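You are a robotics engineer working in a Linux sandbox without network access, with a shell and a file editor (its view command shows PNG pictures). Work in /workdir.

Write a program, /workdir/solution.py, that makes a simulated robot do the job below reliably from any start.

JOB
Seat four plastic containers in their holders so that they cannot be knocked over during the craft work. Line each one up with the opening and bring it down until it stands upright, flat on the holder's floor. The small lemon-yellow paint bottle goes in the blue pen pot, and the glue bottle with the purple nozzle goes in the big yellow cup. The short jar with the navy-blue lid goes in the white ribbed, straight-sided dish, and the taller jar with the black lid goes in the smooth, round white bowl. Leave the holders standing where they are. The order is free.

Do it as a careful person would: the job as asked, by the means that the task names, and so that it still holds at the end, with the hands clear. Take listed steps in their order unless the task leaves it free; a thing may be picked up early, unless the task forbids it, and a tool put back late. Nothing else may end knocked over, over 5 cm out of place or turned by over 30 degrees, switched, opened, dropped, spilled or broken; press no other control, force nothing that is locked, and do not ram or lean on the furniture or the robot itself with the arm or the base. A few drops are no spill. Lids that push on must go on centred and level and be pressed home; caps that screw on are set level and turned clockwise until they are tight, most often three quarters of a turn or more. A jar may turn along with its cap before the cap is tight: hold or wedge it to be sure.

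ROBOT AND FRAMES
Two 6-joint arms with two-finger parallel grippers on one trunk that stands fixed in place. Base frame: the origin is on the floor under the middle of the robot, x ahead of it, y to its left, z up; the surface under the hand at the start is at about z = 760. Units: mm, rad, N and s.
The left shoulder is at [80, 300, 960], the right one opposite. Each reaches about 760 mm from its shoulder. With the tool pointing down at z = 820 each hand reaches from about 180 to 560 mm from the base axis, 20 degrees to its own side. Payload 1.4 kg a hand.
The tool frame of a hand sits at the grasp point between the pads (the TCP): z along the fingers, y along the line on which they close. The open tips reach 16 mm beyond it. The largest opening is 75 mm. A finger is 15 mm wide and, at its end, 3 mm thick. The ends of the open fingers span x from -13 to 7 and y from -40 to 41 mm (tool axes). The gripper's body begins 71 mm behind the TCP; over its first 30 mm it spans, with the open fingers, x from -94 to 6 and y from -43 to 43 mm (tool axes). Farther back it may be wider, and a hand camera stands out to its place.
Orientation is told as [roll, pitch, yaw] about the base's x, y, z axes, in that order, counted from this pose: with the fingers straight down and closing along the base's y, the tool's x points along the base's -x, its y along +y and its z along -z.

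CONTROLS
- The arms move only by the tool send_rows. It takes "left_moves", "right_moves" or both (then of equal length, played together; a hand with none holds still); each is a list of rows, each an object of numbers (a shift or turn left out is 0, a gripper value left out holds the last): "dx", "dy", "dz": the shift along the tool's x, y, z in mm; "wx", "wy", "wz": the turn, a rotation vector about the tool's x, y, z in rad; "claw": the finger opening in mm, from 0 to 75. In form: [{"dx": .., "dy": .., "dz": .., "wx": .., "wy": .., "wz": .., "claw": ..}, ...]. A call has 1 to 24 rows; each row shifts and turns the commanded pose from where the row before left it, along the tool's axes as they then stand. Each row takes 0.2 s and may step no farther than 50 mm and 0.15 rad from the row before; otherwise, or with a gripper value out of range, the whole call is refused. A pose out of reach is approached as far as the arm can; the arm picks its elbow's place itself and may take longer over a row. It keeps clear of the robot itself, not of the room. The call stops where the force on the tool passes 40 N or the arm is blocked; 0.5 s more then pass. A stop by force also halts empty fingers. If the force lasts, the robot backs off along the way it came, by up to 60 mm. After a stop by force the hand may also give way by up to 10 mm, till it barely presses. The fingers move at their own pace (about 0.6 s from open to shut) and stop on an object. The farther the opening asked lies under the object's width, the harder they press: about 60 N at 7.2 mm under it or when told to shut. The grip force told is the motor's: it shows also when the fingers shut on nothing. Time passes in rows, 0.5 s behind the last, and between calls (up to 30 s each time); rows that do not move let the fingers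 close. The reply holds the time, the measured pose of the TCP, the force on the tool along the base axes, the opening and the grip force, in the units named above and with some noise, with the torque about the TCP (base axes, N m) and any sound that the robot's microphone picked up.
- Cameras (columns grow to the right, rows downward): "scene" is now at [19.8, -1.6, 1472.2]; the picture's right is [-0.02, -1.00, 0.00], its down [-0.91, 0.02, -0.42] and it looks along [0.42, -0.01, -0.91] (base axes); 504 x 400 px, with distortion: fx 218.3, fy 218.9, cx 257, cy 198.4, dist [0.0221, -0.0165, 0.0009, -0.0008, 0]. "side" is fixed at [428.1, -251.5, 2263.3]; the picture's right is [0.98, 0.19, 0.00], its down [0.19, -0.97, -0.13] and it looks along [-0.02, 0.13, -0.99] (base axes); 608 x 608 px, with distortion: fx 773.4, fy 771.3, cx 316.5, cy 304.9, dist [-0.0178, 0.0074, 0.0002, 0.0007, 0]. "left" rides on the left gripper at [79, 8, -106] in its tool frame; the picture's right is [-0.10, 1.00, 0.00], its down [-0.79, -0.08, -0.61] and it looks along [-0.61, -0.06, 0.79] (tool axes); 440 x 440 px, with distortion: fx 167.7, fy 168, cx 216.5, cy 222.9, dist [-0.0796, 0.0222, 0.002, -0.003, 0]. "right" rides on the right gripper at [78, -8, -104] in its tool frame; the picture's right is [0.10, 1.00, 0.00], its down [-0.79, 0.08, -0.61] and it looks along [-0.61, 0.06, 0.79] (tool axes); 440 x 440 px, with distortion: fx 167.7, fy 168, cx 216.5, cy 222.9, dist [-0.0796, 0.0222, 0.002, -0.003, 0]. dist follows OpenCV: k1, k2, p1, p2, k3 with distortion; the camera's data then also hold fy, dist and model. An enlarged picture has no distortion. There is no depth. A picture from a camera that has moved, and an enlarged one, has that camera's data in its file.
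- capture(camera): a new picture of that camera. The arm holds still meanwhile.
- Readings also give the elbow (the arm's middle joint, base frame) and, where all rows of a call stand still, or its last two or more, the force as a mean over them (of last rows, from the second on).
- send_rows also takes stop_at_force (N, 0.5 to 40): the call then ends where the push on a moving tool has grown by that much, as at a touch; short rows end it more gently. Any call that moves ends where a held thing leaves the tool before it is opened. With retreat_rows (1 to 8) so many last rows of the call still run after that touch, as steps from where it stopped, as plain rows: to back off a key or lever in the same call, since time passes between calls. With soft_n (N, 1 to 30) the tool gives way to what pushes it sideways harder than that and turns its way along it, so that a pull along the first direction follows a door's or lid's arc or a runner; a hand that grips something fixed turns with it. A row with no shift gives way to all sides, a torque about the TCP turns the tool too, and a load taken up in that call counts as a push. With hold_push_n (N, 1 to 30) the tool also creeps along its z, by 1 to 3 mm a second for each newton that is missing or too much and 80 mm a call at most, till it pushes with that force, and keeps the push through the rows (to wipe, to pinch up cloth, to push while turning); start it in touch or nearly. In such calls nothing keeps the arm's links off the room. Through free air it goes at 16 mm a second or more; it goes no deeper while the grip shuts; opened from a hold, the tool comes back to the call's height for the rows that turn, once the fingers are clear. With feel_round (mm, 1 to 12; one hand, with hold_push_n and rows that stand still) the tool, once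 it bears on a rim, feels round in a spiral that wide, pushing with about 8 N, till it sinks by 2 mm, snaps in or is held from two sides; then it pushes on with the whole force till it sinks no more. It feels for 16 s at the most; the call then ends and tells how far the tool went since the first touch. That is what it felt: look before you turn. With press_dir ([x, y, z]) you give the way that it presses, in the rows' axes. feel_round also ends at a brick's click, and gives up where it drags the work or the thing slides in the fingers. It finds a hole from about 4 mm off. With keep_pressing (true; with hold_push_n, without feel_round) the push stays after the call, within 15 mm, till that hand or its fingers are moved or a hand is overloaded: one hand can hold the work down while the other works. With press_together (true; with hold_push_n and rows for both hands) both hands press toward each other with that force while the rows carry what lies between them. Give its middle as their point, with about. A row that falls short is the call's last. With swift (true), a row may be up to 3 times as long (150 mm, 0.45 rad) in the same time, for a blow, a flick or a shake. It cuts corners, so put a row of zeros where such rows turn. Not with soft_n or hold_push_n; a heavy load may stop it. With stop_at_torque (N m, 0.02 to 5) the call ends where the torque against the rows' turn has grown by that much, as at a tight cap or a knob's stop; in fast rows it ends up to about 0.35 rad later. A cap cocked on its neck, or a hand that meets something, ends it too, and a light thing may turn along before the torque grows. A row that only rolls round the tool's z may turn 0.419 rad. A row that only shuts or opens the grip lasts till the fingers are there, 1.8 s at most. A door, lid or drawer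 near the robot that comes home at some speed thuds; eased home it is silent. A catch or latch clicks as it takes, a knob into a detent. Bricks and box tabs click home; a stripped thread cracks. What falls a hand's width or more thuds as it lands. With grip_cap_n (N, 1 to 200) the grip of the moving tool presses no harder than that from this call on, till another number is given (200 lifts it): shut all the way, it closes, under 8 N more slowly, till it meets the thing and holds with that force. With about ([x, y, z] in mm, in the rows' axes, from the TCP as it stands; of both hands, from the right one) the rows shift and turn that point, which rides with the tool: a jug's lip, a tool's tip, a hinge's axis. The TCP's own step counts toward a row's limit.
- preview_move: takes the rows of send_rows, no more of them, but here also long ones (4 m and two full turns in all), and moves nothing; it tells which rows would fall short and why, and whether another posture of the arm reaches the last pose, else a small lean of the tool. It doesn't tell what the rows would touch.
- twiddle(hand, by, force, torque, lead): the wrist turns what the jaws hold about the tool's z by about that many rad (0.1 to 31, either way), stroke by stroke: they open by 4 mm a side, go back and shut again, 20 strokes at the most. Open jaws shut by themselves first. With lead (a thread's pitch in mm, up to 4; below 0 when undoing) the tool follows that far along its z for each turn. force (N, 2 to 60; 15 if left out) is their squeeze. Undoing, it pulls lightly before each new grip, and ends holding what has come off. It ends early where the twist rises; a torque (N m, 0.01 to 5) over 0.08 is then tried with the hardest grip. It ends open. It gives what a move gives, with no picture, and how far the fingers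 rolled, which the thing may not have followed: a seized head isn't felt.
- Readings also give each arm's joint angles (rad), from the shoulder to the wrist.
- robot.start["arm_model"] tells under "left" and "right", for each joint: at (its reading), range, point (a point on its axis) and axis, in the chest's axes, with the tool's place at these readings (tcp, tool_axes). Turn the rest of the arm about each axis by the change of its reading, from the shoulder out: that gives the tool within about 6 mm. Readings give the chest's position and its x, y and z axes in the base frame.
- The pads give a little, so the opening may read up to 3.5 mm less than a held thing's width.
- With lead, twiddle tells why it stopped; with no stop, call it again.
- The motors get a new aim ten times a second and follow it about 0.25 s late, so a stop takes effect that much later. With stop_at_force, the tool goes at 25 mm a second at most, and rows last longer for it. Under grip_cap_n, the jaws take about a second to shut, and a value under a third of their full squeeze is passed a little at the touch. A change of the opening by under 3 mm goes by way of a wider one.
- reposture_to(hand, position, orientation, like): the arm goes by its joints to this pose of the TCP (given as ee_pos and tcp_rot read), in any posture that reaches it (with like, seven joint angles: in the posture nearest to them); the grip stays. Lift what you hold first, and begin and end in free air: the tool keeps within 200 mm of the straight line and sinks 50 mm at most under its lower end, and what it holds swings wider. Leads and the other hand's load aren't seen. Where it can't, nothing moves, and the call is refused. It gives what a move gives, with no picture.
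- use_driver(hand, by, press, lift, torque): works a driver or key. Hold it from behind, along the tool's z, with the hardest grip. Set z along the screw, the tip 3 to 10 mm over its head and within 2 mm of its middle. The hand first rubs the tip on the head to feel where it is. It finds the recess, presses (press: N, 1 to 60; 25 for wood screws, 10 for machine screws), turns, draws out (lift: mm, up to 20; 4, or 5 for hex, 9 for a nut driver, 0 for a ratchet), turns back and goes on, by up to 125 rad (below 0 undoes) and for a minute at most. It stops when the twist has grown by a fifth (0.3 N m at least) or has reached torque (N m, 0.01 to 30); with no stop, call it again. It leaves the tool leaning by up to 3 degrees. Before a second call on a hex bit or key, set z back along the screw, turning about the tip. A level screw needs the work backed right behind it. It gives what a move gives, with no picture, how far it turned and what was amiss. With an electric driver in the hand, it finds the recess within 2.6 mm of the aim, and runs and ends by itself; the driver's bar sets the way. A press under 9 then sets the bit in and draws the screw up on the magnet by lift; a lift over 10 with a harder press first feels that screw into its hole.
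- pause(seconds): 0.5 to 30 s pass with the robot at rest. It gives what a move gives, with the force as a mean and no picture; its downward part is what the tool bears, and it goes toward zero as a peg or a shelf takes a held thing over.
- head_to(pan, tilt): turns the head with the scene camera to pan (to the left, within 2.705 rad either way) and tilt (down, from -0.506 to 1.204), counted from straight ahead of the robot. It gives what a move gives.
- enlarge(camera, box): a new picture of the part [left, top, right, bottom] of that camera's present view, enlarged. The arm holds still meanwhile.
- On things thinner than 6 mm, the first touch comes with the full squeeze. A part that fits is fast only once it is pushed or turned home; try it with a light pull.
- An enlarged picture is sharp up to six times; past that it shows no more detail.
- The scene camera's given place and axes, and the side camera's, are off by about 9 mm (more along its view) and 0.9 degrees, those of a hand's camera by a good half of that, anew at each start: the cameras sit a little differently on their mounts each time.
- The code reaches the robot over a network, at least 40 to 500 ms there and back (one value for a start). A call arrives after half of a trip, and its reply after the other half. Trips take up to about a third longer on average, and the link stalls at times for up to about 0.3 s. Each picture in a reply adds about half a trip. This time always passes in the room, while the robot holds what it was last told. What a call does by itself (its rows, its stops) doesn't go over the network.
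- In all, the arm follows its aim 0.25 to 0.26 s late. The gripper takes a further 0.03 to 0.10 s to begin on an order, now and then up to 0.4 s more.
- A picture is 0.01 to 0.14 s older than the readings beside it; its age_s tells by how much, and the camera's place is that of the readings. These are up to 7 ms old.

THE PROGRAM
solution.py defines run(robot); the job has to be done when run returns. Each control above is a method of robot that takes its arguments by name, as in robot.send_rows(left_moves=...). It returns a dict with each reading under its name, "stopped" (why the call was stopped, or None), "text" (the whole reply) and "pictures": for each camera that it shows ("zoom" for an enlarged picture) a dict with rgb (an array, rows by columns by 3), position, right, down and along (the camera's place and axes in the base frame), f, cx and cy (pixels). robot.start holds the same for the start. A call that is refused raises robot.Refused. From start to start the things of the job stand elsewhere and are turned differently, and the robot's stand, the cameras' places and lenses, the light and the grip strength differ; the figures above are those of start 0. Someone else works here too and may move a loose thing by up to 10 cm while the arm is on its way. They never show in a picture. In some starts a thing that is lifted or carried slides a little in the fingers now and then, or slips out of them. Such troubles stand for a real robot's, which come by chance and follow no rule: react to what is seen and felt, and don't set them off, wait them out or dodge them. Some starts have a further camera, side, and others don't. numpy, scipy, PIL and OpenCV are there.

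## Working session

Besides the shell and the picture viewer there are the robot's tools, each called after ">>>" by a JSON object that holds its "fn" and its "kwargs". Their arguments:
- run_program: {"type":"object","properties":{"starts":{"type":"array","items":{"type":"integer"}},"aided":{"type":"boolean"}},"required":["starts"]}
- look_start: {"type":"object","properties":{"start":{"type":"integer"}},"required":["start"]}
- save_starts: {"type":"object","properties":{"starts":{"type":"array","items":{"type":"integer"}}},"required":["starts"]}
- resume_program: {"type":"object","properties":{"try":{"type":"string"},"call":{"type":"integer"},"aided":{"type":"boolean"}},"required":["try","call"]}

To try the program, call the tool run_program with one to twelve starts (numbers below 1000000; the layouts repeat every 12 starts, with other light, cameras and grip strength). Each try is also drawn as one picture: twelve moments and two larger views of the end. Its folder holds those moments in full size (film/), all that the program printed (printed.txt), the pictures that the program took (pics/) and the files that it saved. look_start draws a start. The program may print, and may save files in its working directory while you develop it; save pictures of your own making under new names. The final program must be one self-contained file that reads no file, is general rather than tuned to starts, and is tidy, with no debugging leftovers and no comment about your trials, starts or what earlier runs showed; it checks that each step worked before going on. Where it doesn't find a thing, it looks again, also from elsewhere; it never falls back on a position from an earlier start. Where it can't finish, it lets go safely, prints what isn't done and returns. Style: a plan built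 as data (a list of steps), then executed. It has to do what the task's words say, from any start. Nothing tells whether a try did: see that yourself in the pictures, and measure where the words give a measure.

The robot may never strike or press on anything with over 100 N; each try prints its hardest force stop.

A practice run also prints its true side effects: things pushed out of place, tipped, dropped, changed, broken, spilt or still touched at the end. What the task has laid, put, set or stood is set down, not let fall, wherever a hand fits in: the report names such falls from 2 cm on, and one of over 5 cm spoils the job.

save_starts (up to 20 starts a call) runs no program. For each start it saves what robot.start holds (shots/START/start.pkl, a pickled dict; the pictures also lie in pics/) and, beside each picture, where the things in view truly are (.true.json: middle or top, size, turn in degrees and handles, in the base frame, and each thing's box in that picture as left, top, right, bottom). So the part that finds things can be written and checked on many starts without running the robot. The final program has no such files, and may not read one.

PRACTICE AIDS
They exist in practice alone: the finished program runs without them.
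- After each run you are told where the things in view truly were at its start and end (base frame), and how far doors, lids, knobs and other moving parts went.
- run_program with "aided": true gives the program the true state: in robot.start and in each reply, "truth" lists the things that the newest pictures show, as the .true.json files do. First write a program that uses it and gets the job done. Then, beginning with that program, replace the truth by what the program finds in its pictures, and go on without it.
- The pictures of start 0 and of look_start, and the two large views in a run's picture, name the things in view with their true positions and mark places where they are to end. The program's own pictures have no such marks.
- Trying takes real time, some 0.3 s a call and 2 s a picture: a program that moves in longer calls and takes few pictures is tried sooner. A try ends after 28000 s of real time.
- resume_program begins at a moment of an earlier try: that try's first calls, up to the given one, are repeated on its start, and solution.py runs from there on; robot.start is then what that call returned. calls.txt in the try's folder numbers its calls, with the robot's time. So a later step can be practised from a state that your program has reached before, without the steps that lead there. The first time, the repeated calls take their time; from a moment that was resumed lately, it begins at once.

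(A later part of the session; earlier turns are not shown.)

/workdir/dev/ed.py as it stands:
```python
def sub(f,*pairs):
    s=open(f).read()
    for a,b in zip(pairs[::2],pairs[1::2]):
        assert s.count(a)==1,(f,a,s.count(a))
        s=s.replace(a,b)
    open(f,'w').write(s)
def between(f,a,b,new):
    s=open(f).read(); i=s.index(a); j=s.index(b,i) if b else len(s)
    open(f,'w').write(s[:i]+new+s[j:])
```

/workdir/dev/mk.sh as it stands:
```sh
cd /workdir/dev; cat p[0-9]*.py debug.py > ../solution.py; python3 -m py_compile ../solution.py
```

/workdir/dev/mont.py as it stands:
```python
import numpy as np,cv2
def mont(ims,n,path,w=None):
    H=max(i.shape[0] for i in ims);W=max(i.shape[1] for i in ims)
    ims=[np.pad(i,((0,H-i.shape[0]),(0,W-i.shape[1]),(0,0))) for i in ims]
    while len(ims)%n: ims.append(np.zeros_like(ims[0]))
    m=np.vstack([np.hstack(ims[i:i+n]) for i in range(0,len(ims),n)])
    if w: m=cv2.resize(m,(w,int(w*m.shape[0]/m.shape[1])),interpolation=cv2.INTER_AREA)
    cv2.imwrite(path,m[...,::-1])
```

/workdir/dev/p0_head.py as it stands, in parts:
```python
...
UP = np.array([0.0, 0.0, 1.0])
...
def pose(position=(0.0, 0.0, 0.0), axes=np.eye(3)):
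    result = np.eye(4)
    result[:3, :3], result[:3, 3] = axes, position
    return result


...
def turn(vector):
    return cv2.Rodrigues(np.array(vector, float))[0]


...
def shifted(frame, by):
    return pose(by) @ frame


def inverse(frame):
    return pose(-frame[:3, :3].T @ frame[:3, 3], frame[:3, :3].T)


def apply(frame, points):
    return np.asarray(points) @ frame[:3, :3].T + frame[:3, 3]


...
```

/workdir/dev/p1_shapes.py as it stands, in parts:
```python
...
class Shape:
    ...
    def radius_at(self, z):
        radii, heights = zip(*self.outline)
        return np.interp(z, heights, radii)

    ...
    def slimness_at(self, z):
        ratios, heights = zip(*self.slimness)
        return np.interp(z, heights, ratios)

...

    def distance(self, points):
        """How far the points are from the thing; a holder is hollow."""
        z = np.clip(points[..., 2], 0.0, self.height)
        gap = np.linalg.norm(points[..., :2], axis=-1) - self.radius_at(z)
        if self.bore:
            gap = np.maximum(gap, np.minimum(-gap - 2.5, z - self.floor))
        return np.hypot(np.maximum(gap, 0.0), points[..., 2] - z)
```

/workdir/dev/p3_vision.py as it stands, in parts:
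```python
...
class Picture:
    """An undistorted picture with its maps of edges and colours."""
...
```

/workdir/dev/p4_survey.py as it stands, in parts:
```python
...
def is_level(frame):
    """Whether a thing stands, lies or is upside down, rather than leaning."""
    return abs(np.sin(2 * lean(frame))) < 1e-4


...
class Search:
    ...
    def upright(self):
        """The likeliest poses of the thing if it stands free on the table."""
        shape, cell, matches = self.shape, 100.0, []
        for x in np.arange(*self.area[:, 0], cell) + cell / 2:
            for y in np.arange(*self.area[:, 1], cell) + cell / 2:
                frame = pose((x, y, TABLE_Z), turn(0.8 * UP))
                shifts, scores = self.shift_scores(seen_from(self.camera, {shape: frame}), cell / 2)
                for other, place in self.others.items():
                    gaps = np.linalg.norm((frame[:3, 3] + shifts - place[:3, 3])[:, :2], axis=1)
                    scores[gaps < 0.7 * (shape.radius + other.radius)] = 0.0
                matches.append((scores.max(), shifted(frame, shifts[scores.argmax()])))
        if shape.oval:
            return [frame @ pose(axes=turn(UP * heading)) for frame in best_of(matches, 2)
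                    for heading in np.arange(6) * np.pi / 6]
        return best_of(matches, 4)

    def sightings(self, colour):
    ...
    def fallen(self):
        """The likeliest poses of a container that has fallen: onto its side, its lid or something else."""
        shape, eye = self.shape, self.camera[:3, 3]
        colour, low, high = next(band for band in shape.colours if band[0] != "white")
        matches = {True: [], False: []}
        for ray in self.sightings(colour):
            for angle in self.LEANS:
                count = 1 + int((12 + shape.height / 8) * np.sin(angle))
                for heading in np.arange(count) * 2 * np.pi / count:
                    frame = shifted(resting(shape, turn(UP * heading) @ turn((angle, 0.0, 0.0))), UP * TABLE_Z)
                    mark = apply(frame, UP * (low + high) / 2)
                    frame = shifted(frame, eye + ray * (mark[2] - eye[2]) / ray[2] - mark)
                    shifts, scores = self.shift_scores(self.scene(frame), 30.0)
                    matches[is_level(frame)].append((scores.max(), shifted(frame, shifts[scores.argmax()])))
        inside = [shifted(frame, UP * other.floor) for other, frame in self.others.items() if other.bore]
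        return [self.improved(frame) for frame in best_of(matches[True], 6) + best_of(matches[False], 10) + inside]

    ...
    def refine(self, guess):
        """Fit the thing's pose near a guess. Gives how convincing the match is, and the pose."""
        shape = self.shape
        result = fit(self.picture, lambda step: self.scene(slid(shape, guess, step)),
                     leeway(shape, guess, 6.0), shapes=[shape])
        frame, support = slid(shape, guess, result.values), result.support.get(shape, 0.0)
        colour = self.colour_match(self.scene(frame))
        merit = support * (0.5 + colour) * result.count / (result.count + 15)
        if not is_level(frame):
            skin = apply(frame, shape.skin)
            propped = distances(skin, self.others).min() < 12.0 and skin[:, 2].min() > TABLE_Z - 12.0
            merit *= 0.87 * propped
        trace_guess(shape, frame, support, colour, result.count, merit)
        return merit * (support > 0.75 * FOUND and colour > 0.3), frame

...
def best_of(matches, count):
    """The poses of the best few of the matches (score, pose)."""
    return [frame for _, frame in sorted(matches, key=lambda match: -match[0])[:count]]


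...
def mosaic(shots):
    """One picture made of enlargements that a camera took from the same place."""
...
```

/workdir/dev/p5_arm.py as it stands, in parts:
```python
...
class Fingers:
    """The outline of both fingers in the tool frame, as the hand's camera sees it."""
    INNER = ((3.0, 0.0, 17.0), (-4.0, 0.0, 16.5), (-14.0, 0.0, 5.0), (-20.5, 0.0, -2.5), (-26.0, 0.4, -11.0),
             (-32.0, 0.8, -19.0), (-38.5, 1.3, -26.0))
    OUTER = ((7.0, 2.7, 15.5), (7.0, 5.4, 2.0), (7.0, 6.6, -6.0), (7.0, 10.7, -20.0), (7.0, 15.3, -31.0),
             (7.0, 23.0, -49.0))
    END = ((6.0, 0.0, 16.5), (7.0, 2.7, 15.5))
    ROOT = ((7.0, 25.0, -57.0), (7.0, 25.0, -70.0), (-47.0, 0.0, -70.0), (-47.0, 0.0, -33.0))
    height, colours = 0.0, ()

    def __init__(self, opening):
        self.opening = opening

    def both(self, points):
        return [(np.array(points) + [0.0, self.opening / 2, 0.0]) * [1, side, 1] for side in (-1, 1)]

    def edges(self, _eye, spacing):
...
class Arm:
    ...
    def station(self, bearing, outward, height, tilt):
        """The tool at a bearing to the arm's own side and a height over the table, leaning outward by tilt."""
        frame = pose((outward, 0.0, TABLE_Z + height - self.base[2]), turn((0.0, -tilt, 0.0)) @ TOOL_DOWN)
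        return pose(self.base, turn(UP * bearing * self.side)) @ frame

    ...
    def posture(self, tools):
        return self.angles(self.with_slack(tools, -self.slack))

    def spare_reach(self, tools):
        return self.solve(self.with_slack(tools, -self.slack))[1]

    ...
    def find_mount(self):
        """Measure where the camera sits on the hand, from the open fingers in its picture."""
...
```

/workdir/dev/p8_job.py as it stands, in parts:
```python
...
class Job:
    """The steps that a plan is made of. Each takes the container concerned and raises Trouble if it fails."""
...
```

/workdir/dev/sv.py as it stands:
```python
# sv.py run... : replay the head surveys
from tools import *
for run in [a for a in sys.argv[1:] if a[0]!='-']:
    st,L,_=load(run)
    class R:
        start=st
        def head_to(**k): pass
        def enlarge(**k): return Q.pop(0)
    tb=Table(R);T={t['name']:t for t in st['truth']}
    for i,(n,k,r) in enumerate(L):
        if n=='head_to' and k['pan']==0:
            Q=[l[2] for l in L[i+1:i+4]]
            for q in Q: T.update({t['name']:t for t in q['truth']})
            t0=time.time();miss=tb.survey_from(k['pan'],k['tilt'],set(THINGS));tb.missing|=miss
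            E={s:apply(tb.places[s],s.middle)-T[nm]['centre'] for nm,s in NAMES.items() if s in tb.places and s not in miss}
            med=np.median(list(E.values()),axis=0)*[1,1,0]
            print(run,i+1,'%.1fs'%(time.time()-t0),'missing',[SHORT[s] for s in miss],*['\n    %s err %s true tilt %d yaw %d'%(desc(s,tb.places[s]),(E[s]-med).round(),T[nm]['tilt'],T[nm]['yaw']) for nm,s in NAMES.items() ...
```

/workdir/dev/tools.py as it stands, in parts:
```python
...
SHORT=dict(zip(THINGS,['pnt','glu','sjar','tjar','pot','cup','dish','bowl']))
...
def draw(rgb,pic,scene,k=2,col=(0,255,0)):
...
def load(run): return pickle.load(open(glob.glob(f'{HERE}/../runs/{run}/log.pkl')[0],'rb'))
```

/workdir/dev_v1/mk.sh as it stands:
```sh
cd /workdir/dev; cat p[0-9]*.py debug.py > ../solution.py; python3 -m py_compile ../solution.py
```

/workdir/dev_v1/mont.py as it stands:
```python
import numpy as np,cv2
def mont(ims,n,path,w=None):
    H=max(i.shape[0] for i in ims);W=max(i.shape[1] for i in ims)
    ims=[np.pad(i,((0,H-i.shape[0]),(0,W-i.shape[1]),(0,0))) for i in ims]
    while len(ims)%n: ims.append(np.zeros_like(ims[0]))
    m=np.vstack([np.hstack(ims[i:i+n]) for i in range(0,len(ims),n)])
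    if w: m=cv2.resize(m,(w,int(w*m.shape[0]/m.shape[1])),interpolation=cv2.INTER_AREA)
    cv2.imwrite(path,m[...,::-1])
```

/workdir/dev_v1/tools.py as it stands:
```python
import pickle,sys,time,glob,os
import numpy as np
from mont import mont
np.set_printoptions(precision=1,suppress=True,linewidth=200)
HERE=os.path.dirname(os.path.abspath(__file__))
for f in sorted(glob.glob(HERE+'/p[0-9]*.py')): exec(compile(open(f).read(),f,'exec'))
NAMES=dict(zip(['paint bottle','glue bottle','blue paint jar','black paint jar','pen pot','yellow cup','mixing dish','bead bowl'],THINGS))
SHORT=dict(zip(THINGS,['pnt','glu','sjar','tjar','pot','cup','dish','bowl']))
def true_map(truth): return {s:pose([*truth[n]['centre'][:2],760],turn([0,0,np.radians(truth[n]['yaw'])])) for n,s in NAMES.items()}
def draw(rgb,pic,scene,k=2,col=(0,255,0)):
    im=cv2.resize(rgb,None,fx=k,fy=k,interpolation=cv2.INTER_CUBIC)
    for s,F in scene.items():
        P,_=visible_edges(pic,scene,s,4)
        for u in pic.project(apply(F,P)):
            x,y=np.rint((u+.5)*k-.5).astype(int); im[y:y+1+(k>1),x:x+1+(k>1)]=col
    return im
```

```bash
cd /workdir/dev && python3 - <<'E'
from ed import *
sub('p1_shapes.py','''    def distance(self, points):''','''    def pierced_by(self, points, play):
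        """Whether a body with these points would reach through the thing's side by more than the play."""
        x, y, z = points[points[:, 2] < self.height - play].T
        depths = self.radius_at(z) - np.hypot(x, y / self.slimness_at(z))
        return np.any(depths > play) and np.any(depths < -play)

    def distance(self, points):''')
sub('p4_survey.py','''        if shape.oval:
            return [frame @ pose(axes=turn(UP * heading)) for frame in best_of(matches, 2)
                    for heading in np.arange(6) * np.pi / 6]
        return best_of(matches, 4)
''','''        return self.turned(best_of(matches, 2 if shape.oval else 4))

    def turned(self, frames):
        headings = np.arange(6 if self.shape.oval else 1) * np.pi / 6
        return [frame @ pose(axes=turn(UP * heading)) for frame in frames for heading in headings]
''',
'''        inside = [shifted(frame, UP * other.floor) for other, frame in self.others.items() if other.bore]
''','''        inside = self.turned([shifted(frame, UP * other.floor) for other, frame in self.others.items() if other.bore])
''',
'''        if not is_level(frame):
            skin = apply(frame, shape.skin)
            propped''','''        skin = apply(frame, shape.skin)
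        if any(other.pierced_by(apply(inverse(place), skin), 8.0) for other, place in self.others.items()):
            merit *= 0.6
        if not is_level(frame):
            propped''')
E
(python3 sv.py 011_start0 011_start6 011_start4 012_start5 012_start7 012_start8 > a.txt &  python3 sv.py 011_start2 012_start9 012_start10 012_start11 012_start14 012_start15 > b.txt; wait); cat a.txt b.txt | grep -B1 -e '^  ' -e "missing \['" | grep -v '^--' | cut -c1-150
```

```text
011_start6 142 4.9s missing [] 
    sjar [540.  86. 789.] lean 90 dir -159 err [-4. -0.  0.] true tilt 90 yaw -70
011_start6 152 0.9s missing [] 
    sjar [540.  86. 789.] lean 90 dir -159 err [-4. -0.  0.] true tilt 90 yaw -70
011_start6 162 0.8s missing [] 
    sjar [540.  86. 789.] lean 90 dir -159 err [-4. -0.  0.] true tilt 90 yaw -70
011_start2 40 5.0s missing []
011_start2 73 9.4s missing ['glu', 'pnt', 'cup']
011_start2 110 6.8s missing ['glu', 'pnt', 'cup']
011_start2 142 8.2s missing ['glu', 'pnt', 'cup']
011_start2 170 9.2s missing ['glu', 'pnt', 'cup']
```

```bash
cd /workdir/dev && cat > hv.py <<'E'
# hv.py run call : the head mosaic that begins at a head_to call
from tools import *
st,L,F=load(sys.argv[1]); ims=[]
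S={v:k for k,v in SHORT.items()}
for i in map(int,sys.argv[2:]):
    m=mosaic([l[2]['pictures']['zoom'] for l in L[i:i+3]]); pic=Picture(m); f=[f for f in F if f[0]==i+3]
    ims.append(draw(m['rgb'].clip(0,255).astype(np.uint8),pic,{S[k]:v for k,v in f[-1][2].items()} if f else {},1))
mont(ims,1,'../v/a.png',None)
E
python3 hv.py 011_start2 73
```

```text
(no output)
```

View /workdir/v/a.png

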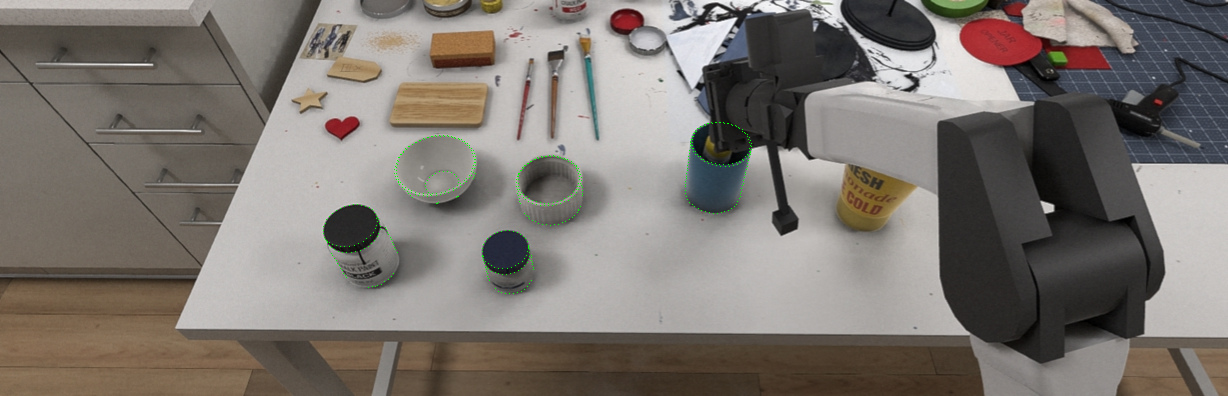

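```bash
cd /workdir/dev && cat > t3.py <<'E'
from tools import *
st=pickle.load(open('../shots/0/start.pkl','rb'))
class R: start=st
job=Job(R)
for arm in job.arms:
    print([round(float(arm.spare_reach(arm.station(b,430,255,.45)))) for b in (.2,-.25,-.7)], np.degrees(arm.posture(arm.station(0,430,255,.45))), arm.station(-.7,430,255,.45)[:3,3], arm.spare_reach(arm.station(0.0, 260.0, 280.0, 1.1)))
E
python3 t3.py; sh mk.sh
```

```text
[60, 60, 60] [  0.  -68.5  58.2  60.7   0.    0. ] [ 388.9   23.  1015. ] 25.801100719962477
[60, 60, 60] [  0.  -68.5  58.2  60.7   0.    0. ] [ 388.9  -23.  1015. ] 25.801100719962477
```

>>> {"fn": "run_program", "kwargs": {"starts": [6,15,2,16], "aided": true}}

```text
start 6: the program crashed; ended at 5 s after 2 calls; force stops 0; side effects: none; picture: runs/013_start6/film.png
truly, at the start (base frame, mm): paint bottle middle [427.0, 44.0, 806.0], turned 130.0 degrees; pen pot middle [600.0, -157.0, 809.0], turned -52.0 degrees; blue paint jar middle [480.0, 130.0, 788.0], turned -90.0 degrees; mixing dish middle [623.0, 125.0, 783.0], turned -76.0 degrees; glue bottle middle [468.0, -115.0, 847.0], turned -45.0 degrees; yellow cup middle [530.0, -317.0, 835.0], turned -18.0 degrees; black paint jar middle [442.0, 307.0, 804.0], turned 46.0 degrees; bead bowl middle [603.0, 360.0, 785.0], turned 51.0 degrees; black paint lid middle [442.0, 307.0, 845.0], turned 46.0 degrees; blue paint lid middle [480.0, 130.0, 813.0], turned -90.0 degrees; bottle cap middle [427.0, 44.0, 848.0], turned 130.0 degrees; small wooden heart middle [729.0, 410.0, 763.0], turned -80.0 degrees; pine plaque middle [780.0, 270.0, 766.0], turned -90.0 degrees; wooden star middle [793.0, 476.0, 763.0], turned -70.0 degrees
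truly, at the end (base frame, mm): paint bottle middle [427.0, 44.0, 806.0], turned 130.0 degrees; pen pot middle [600.0, -157.0, 809.0], turned -52.0 degrees; blue paint jar middle [480.0, 130.0, 788.0], turned -90.0 degrees; mixing dish middle [623.0, 125.0, 783.0], turned -76.0 degrees; glue bottle middle [468.0, -115.0, 847.0], turned -45.0 degrees; yellow cup middle [530.0, -317.0, 835.0], turned -18.0 degrees; black paint jar middle [442.0, 307.0, 804.0], turned 46.0 degrees; bead bowl middle [603.0, 360.0, 785.0], turned 51.0 degrees; bottle cap middle [427.0, 44.0, 848.0], turned 130.0 degrees; black paint lid middle [442.0, 307.0, 845.0], turned 46.0 degrees; blue paint lid middle [480.0, 130.0, 813.0], turned -90.0 degrees
Traceback (most recent call last):
  File "solution.py", line 1680, in run
    try: _run(_Rec(robot))
         ~~~~^^^^^^^^^^^^^
  File "solution.py", line 1613, in run
    failed = execute(job, plan_for(sorted(left, key=lambda container: failures[container] // 2)))
  File "solution.py", line 1589, in execute
    step.action(job, step.container)
    ~~~~~~~~~~~^^^^^^^^^^^^^^^^^^^^^
  File "solution.py", line 1381, in clear_view
    if arm.mount is arm.told_mount and not arm.find_mount():
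                                           ~~~~~~~~~~~~~~^^
  File "solution.py", line 1046, in find_mount
    start = Template(picture, {fingers: camera}, [fingers]).search(np.eye(4), spread)
            ~~~~~~~~^^^^^^^^^^^^^^^^^^^^^^^^^^^^^^^^^^^^^^^
  File "solution.py", line 426, in __init__
    edge, directions = visible_edges(picture, scene, shape, 5, whole)
                       ~~~~~~~~~~~~~^^^^^^^^^^^^^^^^^^^^^^^^^^^^^^^^^
  File "solution.py", line 412, in visible_edges
    spacing = pixels_apart * np.linalg.norm(eye - shape.middle) / picture.f
                                                  ^^^^^^^^^^^^
AttributeError: 'Fingers' object has no attribute 'middle'

start 15: the program crashed; ended at 4 s after 2 calls; force stops 0; side effects: none; picture: runs/013_start15/film.png
truly, at the start (base frame, mm): paint bottle middle [441.0, 8.0, 806.0], turned -36.0 degrees; pen pot middle [592.0, -109.0, 809.0], turned 48.0 degrees; blue paint jar middle [480.0, 130.0, 788.0], turned -90.0 degrees; mixing dish middle [624.0, 110.0, 783.0], turned -127.0 degrees; glue bottle middle [573.0, -228.0, 847.0], turned -148.0 degrees; yellow cup middle [549.0, -379.0, 835.0], turned -173.0 degrees; black paint jar middle [481.0, 395.0, 804.0], turned -51.0 degrees; bead bowl middle [487.0, 269.0, 785.0], turned -175.0 degrees; black paint lid middle [481.0, 395.0, 845.0], turned -51.0 degrees; blue paint lid middle [480.0, 130.0, 813.0], turned -90.0 degrees; bottle cap middle [441.0, 8.0, 848.0], turned -36.0 degrees; small wooden heart middle [729.0, 410.0, 763.0], turned -80.0 degrees; pine plaque middle [780.0, 270.0, 766.0], turned -90.0 degrees; wooden star middle [793.0, 476.0, 763.0], turned -70.0 degrees
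truly, at the end (base frame, mm): paint bottle middle [441.0, 8.0, 806.0], turned -36.0 degrees; pen pot middle [592.0, -109.0, 809.0], turned 48.0 degrees; blue paint jar middle [480.0, 130.0, 788.0], turned -90.0 degrees; mixing dish middle [624.0, 110.0, 783.0], turned -127.0 degrees; glue bottle middle [573.0, -228.0, 847.0], turned -148.0 degrees; yellow cup middle [549.0, -379.0, 835.0], turned -173.0 degrees; black paint jar middle [481.0, 395.0, 804.0], turned -51.0 degrees; bead bowl middle [487.0, 269.0, 785.0], turned -175.0 degrees; bottle cap middle [441.0, 8.0, 848.0], turned -36.0 degrees; black paint lid middle [481.0, 395.0, 845.0], turned -51.0 degrees; blue paint lid middle [480.0, 130.0, 813.0], turned -90.0 degrees
Traceback (most recent call last):
  File "solution.py", line 1680, in run
    try: _run(_Rec(robot))
         ~~~~^^^^^^^^^^^^^
  File "solution.py", line 1613, in run
    failed = execute(job, plan_for(sorted(left, key=lambda container: failures[container] // 2)))
  File "solution.py", line 1589, in execute
    step.action(job, step.container)
    ~~~~~~~~~~~^^^^^^^^^^^^^^^^^^^^^
  File "solution.py", line 1381, in clear_view
    if arm.mount is arm.told_mount and not arm.find_mount():
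                                           ~~~~~~~~~~~~~~^^
  File "solution.py", line 1046, in find_mount
    start = Template(picture, {fingers: camera}, [fingers]).search(np.eye(4), spread)
            ~~~~~~~~^^^^^^^^^^^^^^^^^^^^^^^^^^^^^^^^^^^^^^^
  File "solution.py", line 426, in __init__
    edge, directions = visible_edges(picture, scene, shape, 5, whole)
                       ~~~~~~~~~~~~~^^^^^^^^^^^^^^^^^^^^^^^^^^^^^^^^^
  File "solution.py", line 412, in visible_edges
    spacing = pixels_apart * np.linalg.norm(eye - shape.middle) / picture.f
                                                  ^^^^^^^^^^^^
AttributeError: 'Fingers' object has no attribute 'middle'

start 2: the program crashed; ended at 5 s after 2 calls; force stops 0; side effects: none; picture: runs/013_start2/film.png
truly, at the start (base frame, mm): paint bottle middle [531.0, -54.0, 806.0], turned -102.0 degrees; pen pot middle [618.0, -137.0, 809.0], turned 177.0 degrees; blue paint jar middle [480.0, 130.0, 788.0], turned -90.0 degrees; mixing dish middle [600.0, 87.0, 783.0], turned -127.0 degrees; glue bottle middle [427.0, -143.0, 847.0], turned 141.0 degrees; yellow cup middle [581.0, -336.0, 835.0], turned -60.0 degrees; black paint jar middle [491.0, 310.0, 804.0], turned -88.0 degrees; bead bowl middle [622.0, 241.0, 785.0], turned -76.0 degrees; black paint lid middle [491.0, 310.0, 845.0], turned -88.0 degrees; blue paint lid middle [480.0, 130.0, 813.0], turned -90.0 degrees; bottle cap middle [531.0, -54.0, 848.0], turned -102.0 degrees; small wooden heart middle [729.0, 410.0, 763.0], turned -80.0 degrees; pine plaque middle [780.0, 270.0, 766.0], turned -90.0 degrees; wooden star middle [793.0, 476.0, 763.0], turned -70.0 degrees
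truly, at the end (base frame, mm): paint bottle middle [531.0, -54.0, 806.0], turned -102.0 degrees; pen pot middle [618.0, -137.0, 809.0], turned 177.0 degrees; blue paint jar middle [480.0, 130.0, 788.0], turned -90.0 degrees; mixing dish middle [600.0, 87.0, 783.0], turned -127.0 degrees; glue bottle middle [427.0, -143.0, 847.0], turned 141.0 degrees; yellow cup middle [581.0, -336.0, 835.0], turned -60.0 degrees; black paint jar middle [491.0, 310.0, 804.0], turned -88.0 degrees; bead bowl middle [622.0, 241.0, 785.0], turned -76.0 degrees; bottle cap middle [531.0, -54.0, 848.0], turned -102.0 degrees; black paint lid middle [491.0, 310.0, 845.0], turned -88.0 degrees; blue paint lid middle [480.0, 130.0, 813.0], turned -90.0 degrees
Traceback (most recent call last):
  File "solution.py", line 1680, in run
    try: _run(_Rec(robot))
         ~~~~^^^^^^^^^^^^^
  File "solution.py", line 1613, in run
    failed = execute(job, plan_for(sorted(left, key=lambda container: failures[container] // 2)))
  File "solution.py", line 1589, in execute
    step.action(job, step.container)
    ~~~~~~~~~~~^^^^^^^^^^^^^^^^^^^^^
  File "solution.py", line 1381, in clear_view
    if arm.mount is arm.told_mount and not arm.find_mount():
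                                           ~~~~~~~~~~~~~~^^
  File "solution.py", line 1046, in find_mount
    start = Template(picture, {fingers: camera}, [fingers]).search(np.eye(4), spread)
            ~~~~~~~~^^^^^^^^^^^^^^^^^^^^^^^^^^^^^^^^^^^^^^^
  File "solution.py", line 426, in __init__
    edge, directions = visible_edges(picture, scene, shape, 5, whole)
                       ~~~~~~~~~~~~~^^^^^^^^^^^^^^^^^^^^^^^^^^^^^^^^^
  File "solution.py", line 412, in visible_edges
    spacing = pixels_apart * np.linalg.norm(eye - shape.middle) / picture.f
                                                  ^^^^^^^^^^^^
AttributeError: 'Fingers' object has no attribute 'middle'

start 16: the program crashed; ended at 5 s after 2 calls; force stops 0; side effects: none; picture: runs/013_start16/film.png
truly, at the start (base frame, mm): paint bottle middle [451.0, -109.0, 806.0], turned 32.0 degrees; pen pot middle [545.0, -131.0, 809.0], turned -64.0 degrees; blue paint jar middle [430.0, 80.0, 788.0], turned -90.0 degrees; mixing dish middle [538.0, 21.0, 783.0], turned -162.0 degrees; glue bottle middle [407.0, -208.0, 847.0], turned -38.0 degrees; yellow cup middle [475.0, -350.0, 835.0], turned -84.0 degrees; black paint jar middle [438.0, 199.0, 804.0], turned 9.0 degrees; bead bowl middle [566.0, 275.0, 785.0], turned -73.0 degrees; black paint lid middle [438.0, 199.0, 845.0], turned 9.0 degrees; blue paint lid middle [430.0, 80.0, 813.0], turned -90.0 degrees; bottle cap middle [451.0, -109.0, 848.0], turned 32.0 degrees; small wooden heart middle [679.0, 360.0, 763.0], turned -80.0 degrees; pine plaque middle [730.0, 220.0, 766.0], turned -90.0 degrees; wooden star middle [743.0, 426.0, 763.0], turned -70.0 degrees; fine brush middle [749.0, 91.0, 764.0], turned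 -2.0 degrees; wooden tag middle [810.0, 370.0, 763.0], turned -102.0 degrees
truly, at the end (base frame, mm): paint bottle middle [451.0, -109.0, 806.0], turned 32.0 degrees; pen pot middle [545.0, -131.0, 809.0], turned -64.0 degrees; blue paint jar middle [430.0, 80.0, 788.0], turned -90.0 degrees; mixing dish middle [538.0, 21.0, 783.0], turned -162.0 degrees; glue bottle middle [407.0, -208.0, 847.0], turned -38.0 degrees; yellow cup middle [475.0, -350.0, 835.0], turned -84.0 degrees; black paint jar middle [438.0, 199.0, 804.0], turned 9.0 degrees; bead bowl middle [566.0, 275.0, 785.0], turned -73.0 degrees; bottle cap middle [451.0, -109.0, 848.0], turned 32.0 degrees; blue paint lid middle [430.0, 80.0, 813.0], turned -90.0 degrees
Traceback (most recent call last):
  File "solution.py", line 1680, in run
    try: _run(_Rec(robot))
         ~~~~^^^^^^^^^^^^^
  File "solution.py", line 1613, in run
    failed = execute(job, plan_for(sorted(left, key=lambda container: failures[container] // 2)))
  File "solution.py", line 1589, in execute
    step.action(job, step.container)
    ~~~~~~~~~~~^^^^^^^^^^^^^^^^^^^^^
  File "solution.py", line 1381, in clear_view
    if arm.mount is arm.told_mount and not arm.find_mount():
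                                           ~~~~~~~~~~~~~~^^
  File "solution.py", line 1046, in find_mount
    start = Template(picture, {fingers: camera}, [fingers]).search(np.eye(4), spread)
            ~~~~~~~~^^^^^^^^^^^^^^^^^^^^^^^^^^^^^^^^^^^^^^^
  File "solution.py", line 426, in __init__
    edge, directions = visible_edges(picture, scene, shape, 5, whole)
                       ~~~~~~~~~~~~~^^^^^^^^^^^^^^^^^^^^^^^^^^^^^^^^^
  File "solution.py", line 412, in visible_edges
    spacing = pixels_apart * np.linalg.norm(eye - shape.middle) / picture.f
                                                  ^^^^^^^^^^^^
AttributeError: 'Fingers' object has no attribute 'middle'
```

```bash
cd /workdir/dev && python3 - <<'E'
from ed import *
sub('p5_arm.py',"    height, colours = 0.0, ()","    middle, colours = np.zeros(3), ()")
E
cat > t4.py <<'E'
from tools import *
st,L,F=load('012_start5')
class R:
    start=st
    def enlarge(**k): return Q
job=Job(R)
for n,k,r in L[:6]:
    if n=='enlarge' and k['camera']!='scene':
        Q=r; arm=job.arms[k['camera']=='right']; print(arm.find_mount())
E
python3 t4.py -v; python3 -m pyflakes ../solution.py 2>&1 | head; sh mk.sh
```

```text
mount left [ 1.9 -2.9 -4.5] [-0.2  0.1 -0. ] 0.76
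True
mount right [-3.   0.9  0.5] [ 0. -0.  0.] 0.85
True
python3.13: No module named pyflakes
```

>>> {"fn": "run_program", "kwargs": {"starts": [6], "aided": true}}

```text
start 6: the program ran to its end; ended at 234 s after 144 calls; force stops 0; side effects: none; picture: runs/014_start6/film.png
truly, at the start (base frame, mm): paint bottle middle [427.0, 44.0, 806.0], turned 130.0 degrees; pen pot middle [600.0, -157.0, 809.0], turned -52.0 degrees; blue paint jar middle [480.0, 130.0, 788.0], turned -90.0 degrees; mixing dish middle [623.0, 125.0, 783.0], turned -76.0 degrees; glue bottle middle [468.0, -115.0, 847.0], turned -45.0 degrees; yellow cup middle [530.0, -317.0, 835.0], turned -18.0 degrees; black paint jar middle [442.0, 307.0, 804.0], turned 46.0 degrees; bead bowl middle [603.0, 360.0, 785.0], turned 51.0 degrees; black paint lid middle [442.0, 307.0, 845.0], turned 46.0 degrees; blue paint lid middle [480.0, 130.0, 813.0], turned -90.0 degrees; bottle cap middle [427.0, 44.0, 848.0], turned 130.0 degrees; small wooden heart middle [729.0, 410.0, 763.0], turned -80.0 degrees; pine plaque middle [780.0, 270.0, 766.0], turned -90.0 degrees; wooden star middle [793.0, 476.0, 763.0], turned -70.0 degrees
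truly, at the end (base frame, mm): paint bottle middle [601.0, -156.0, 810.0], turned 104.0 degrees; pen pot middle [600.0, -157.0, 809.0], turned -52.0 degrees; blue paint jar middle [626.0, 127.0, 796.0], turned -86.0 degrees; mixing dish middle [623.0, 126.0, 783.0], turned -76.0 degrees; glue bottle middle [530.0, -318.0, 884.0], turned -66.0 degrees; yellow cup middle [530.0, -317.0, 835.0], turned -18.0 degrees; black paint jar middle [603.0, 360.0, 818.0], turned 50.0 degrees; bead bowl middle [603.0, 360.0, 785.0], turned 51.0 degrees
```

```bash
cd /workdir/runs/014_start6 && cat printed.txt; grep -E "TROUBLE|slid|probe|closed|seat|rest|transfer|TEXT|STOP" trace.txt | cut -c1-150
```

```text
[8] transfer right t 35 h 139 op 75 0.86 to cup [ 525.6 -306.7  796. ] lean 0 [31.   0.5 -0.8] 1.66
[17]  closed 28.90 52.70
[31]   probe 0.00 2.06 inf [ 1.4 -0.5  0. ]
[32]   probe 3.00 4.47 0.59 [ 1.4 -0.8 -0.7]
[35]   rest [ 3.1  0.  36.9] 0.54 [-2.   0.7 -1.8]
[38]   seat [ 0.9 -0.7 37.1] 0.09
[44] transfer right t 40 h 89 op 75 0.70 to pot [ 597.8 -149.   764. ] lean 0 [18.2  3.2 -2.6] 2.04
[53]  closed 24.30 53.70
[66]   probe 0.00 0.86 inf [ 1.  -0.3  0.8]
[67]   probe 3.00 3.90 -0.04 [4.3 0.6 1.6]
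[70]   rest [0.3 0.4 4.8] 0.20 [-2.1 -0.5  0.7]
[73]   seat [-0.3  0.2  5. ] 0.10
[79] transfer left t 35 h 85 op 75 1.88 to bowl [595. 367. 774.] lean 0 [24.4  1.9 -2.6] 3.16
[87]  closed 62.30 52.70
[96]   probe 0.00 1.54 inf [-0.1  0.6 -0.4]
[97]   probe 3.00 3.37 1.18 [-2.7  0.  -0.7]
[98]   probe 6.00 5.46 0.91 [0.  0.1 1.3]
[101]   rest [ 0.8  0.2 13.8] 0.24 [ 0.  -0.5 -0.5]
[104]   seat [ 0.3  0.8 14.2] 0.22
[110] transfer left t 40 h 46 op 75 1.18 to dish [617.3 130.  768. ] lean 0 [17.3 -1.3  4.1] 2.66
[118]  closed 56.20 53.00
[130]   probe 0.00 3.47 inf [ 4.5 -1.   0.3]
[131]   probe 3.00 3.09 3.38 [3.7 0.1 0.7]
[132]   probe 6.00 5.82 0.27 [-3.3  1.4  1. ]
[135]   rest [4.9 0.2 8.6] 0.91 [ 0.  -0.9  0.4]
[138]   seat [3.6 0.4 8.6] 0.26
```

```bash
cd /workdir/runs/011_start6 && cat printed.txt; grep -n -E "TROUBLE|slid|closed|TEXT|STOP|TRUE sjar" trace.txt | cut -c1-170
```

```text
carry: the jar with the navy-blue lid slipped out of the fingers
carry: the jar with the navy-blue lid slipped out of the fingers
approach: the jar with the navy-blue lid is not where it was
approach: the jar with the navy-blue lid is not where it was
approach: the jar with the navy-blue lid is not where it was
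Not done: the jar with the navy-blue lid is not seated in the ribbed dish.
19:[15]  closed 28.90 53.10
79:[48]  closed 24.30 53.20
114:[64]   track slid [-0.1 -0.  -0.5] [ 0.1 -2.  -0. ] pnt=0.97
137:[81]  closed 61.90 53.60
187:[112]  closed 56.00 52.80
189:[113]       TRUE sjar [481.0, 130.0, 811.0] 0
193:[115]       TRUE sjar [477.0, 117.0, 788.0] 0
194:[115]       STOP stopped in row 8 (left hand): the held thing left the tool; the commanded pose is now the measured one
195:[115] TROUBLE the jar with the navy-blue lid slipped out of the fingers
216:[133]       TRUE sjar [478.0, 118.0, 788.0] 0
217:[133]  closed 56.00 52.10
219:[134]       TRUE sjar [478.0, 117.0, 813.0] 0
223:[136]       TRUE sjar [547.0, 84.0, 789.0] 90
224:[136]       STOP stopped in row 13 (left hand): the held thing left the tool; the commanded pose is now the measured one
225:[136] TROUBLE the jar with the navy-blue lid slipped out of the fingers
236:[147] TROUBLE the jar with the navy-blue lid is not where it was
247:[157] TROUBLE the jar with the navy-blue lid is not where it was
258:[167] TROUBLE the jar with the navy-blue lid is not where it was
```

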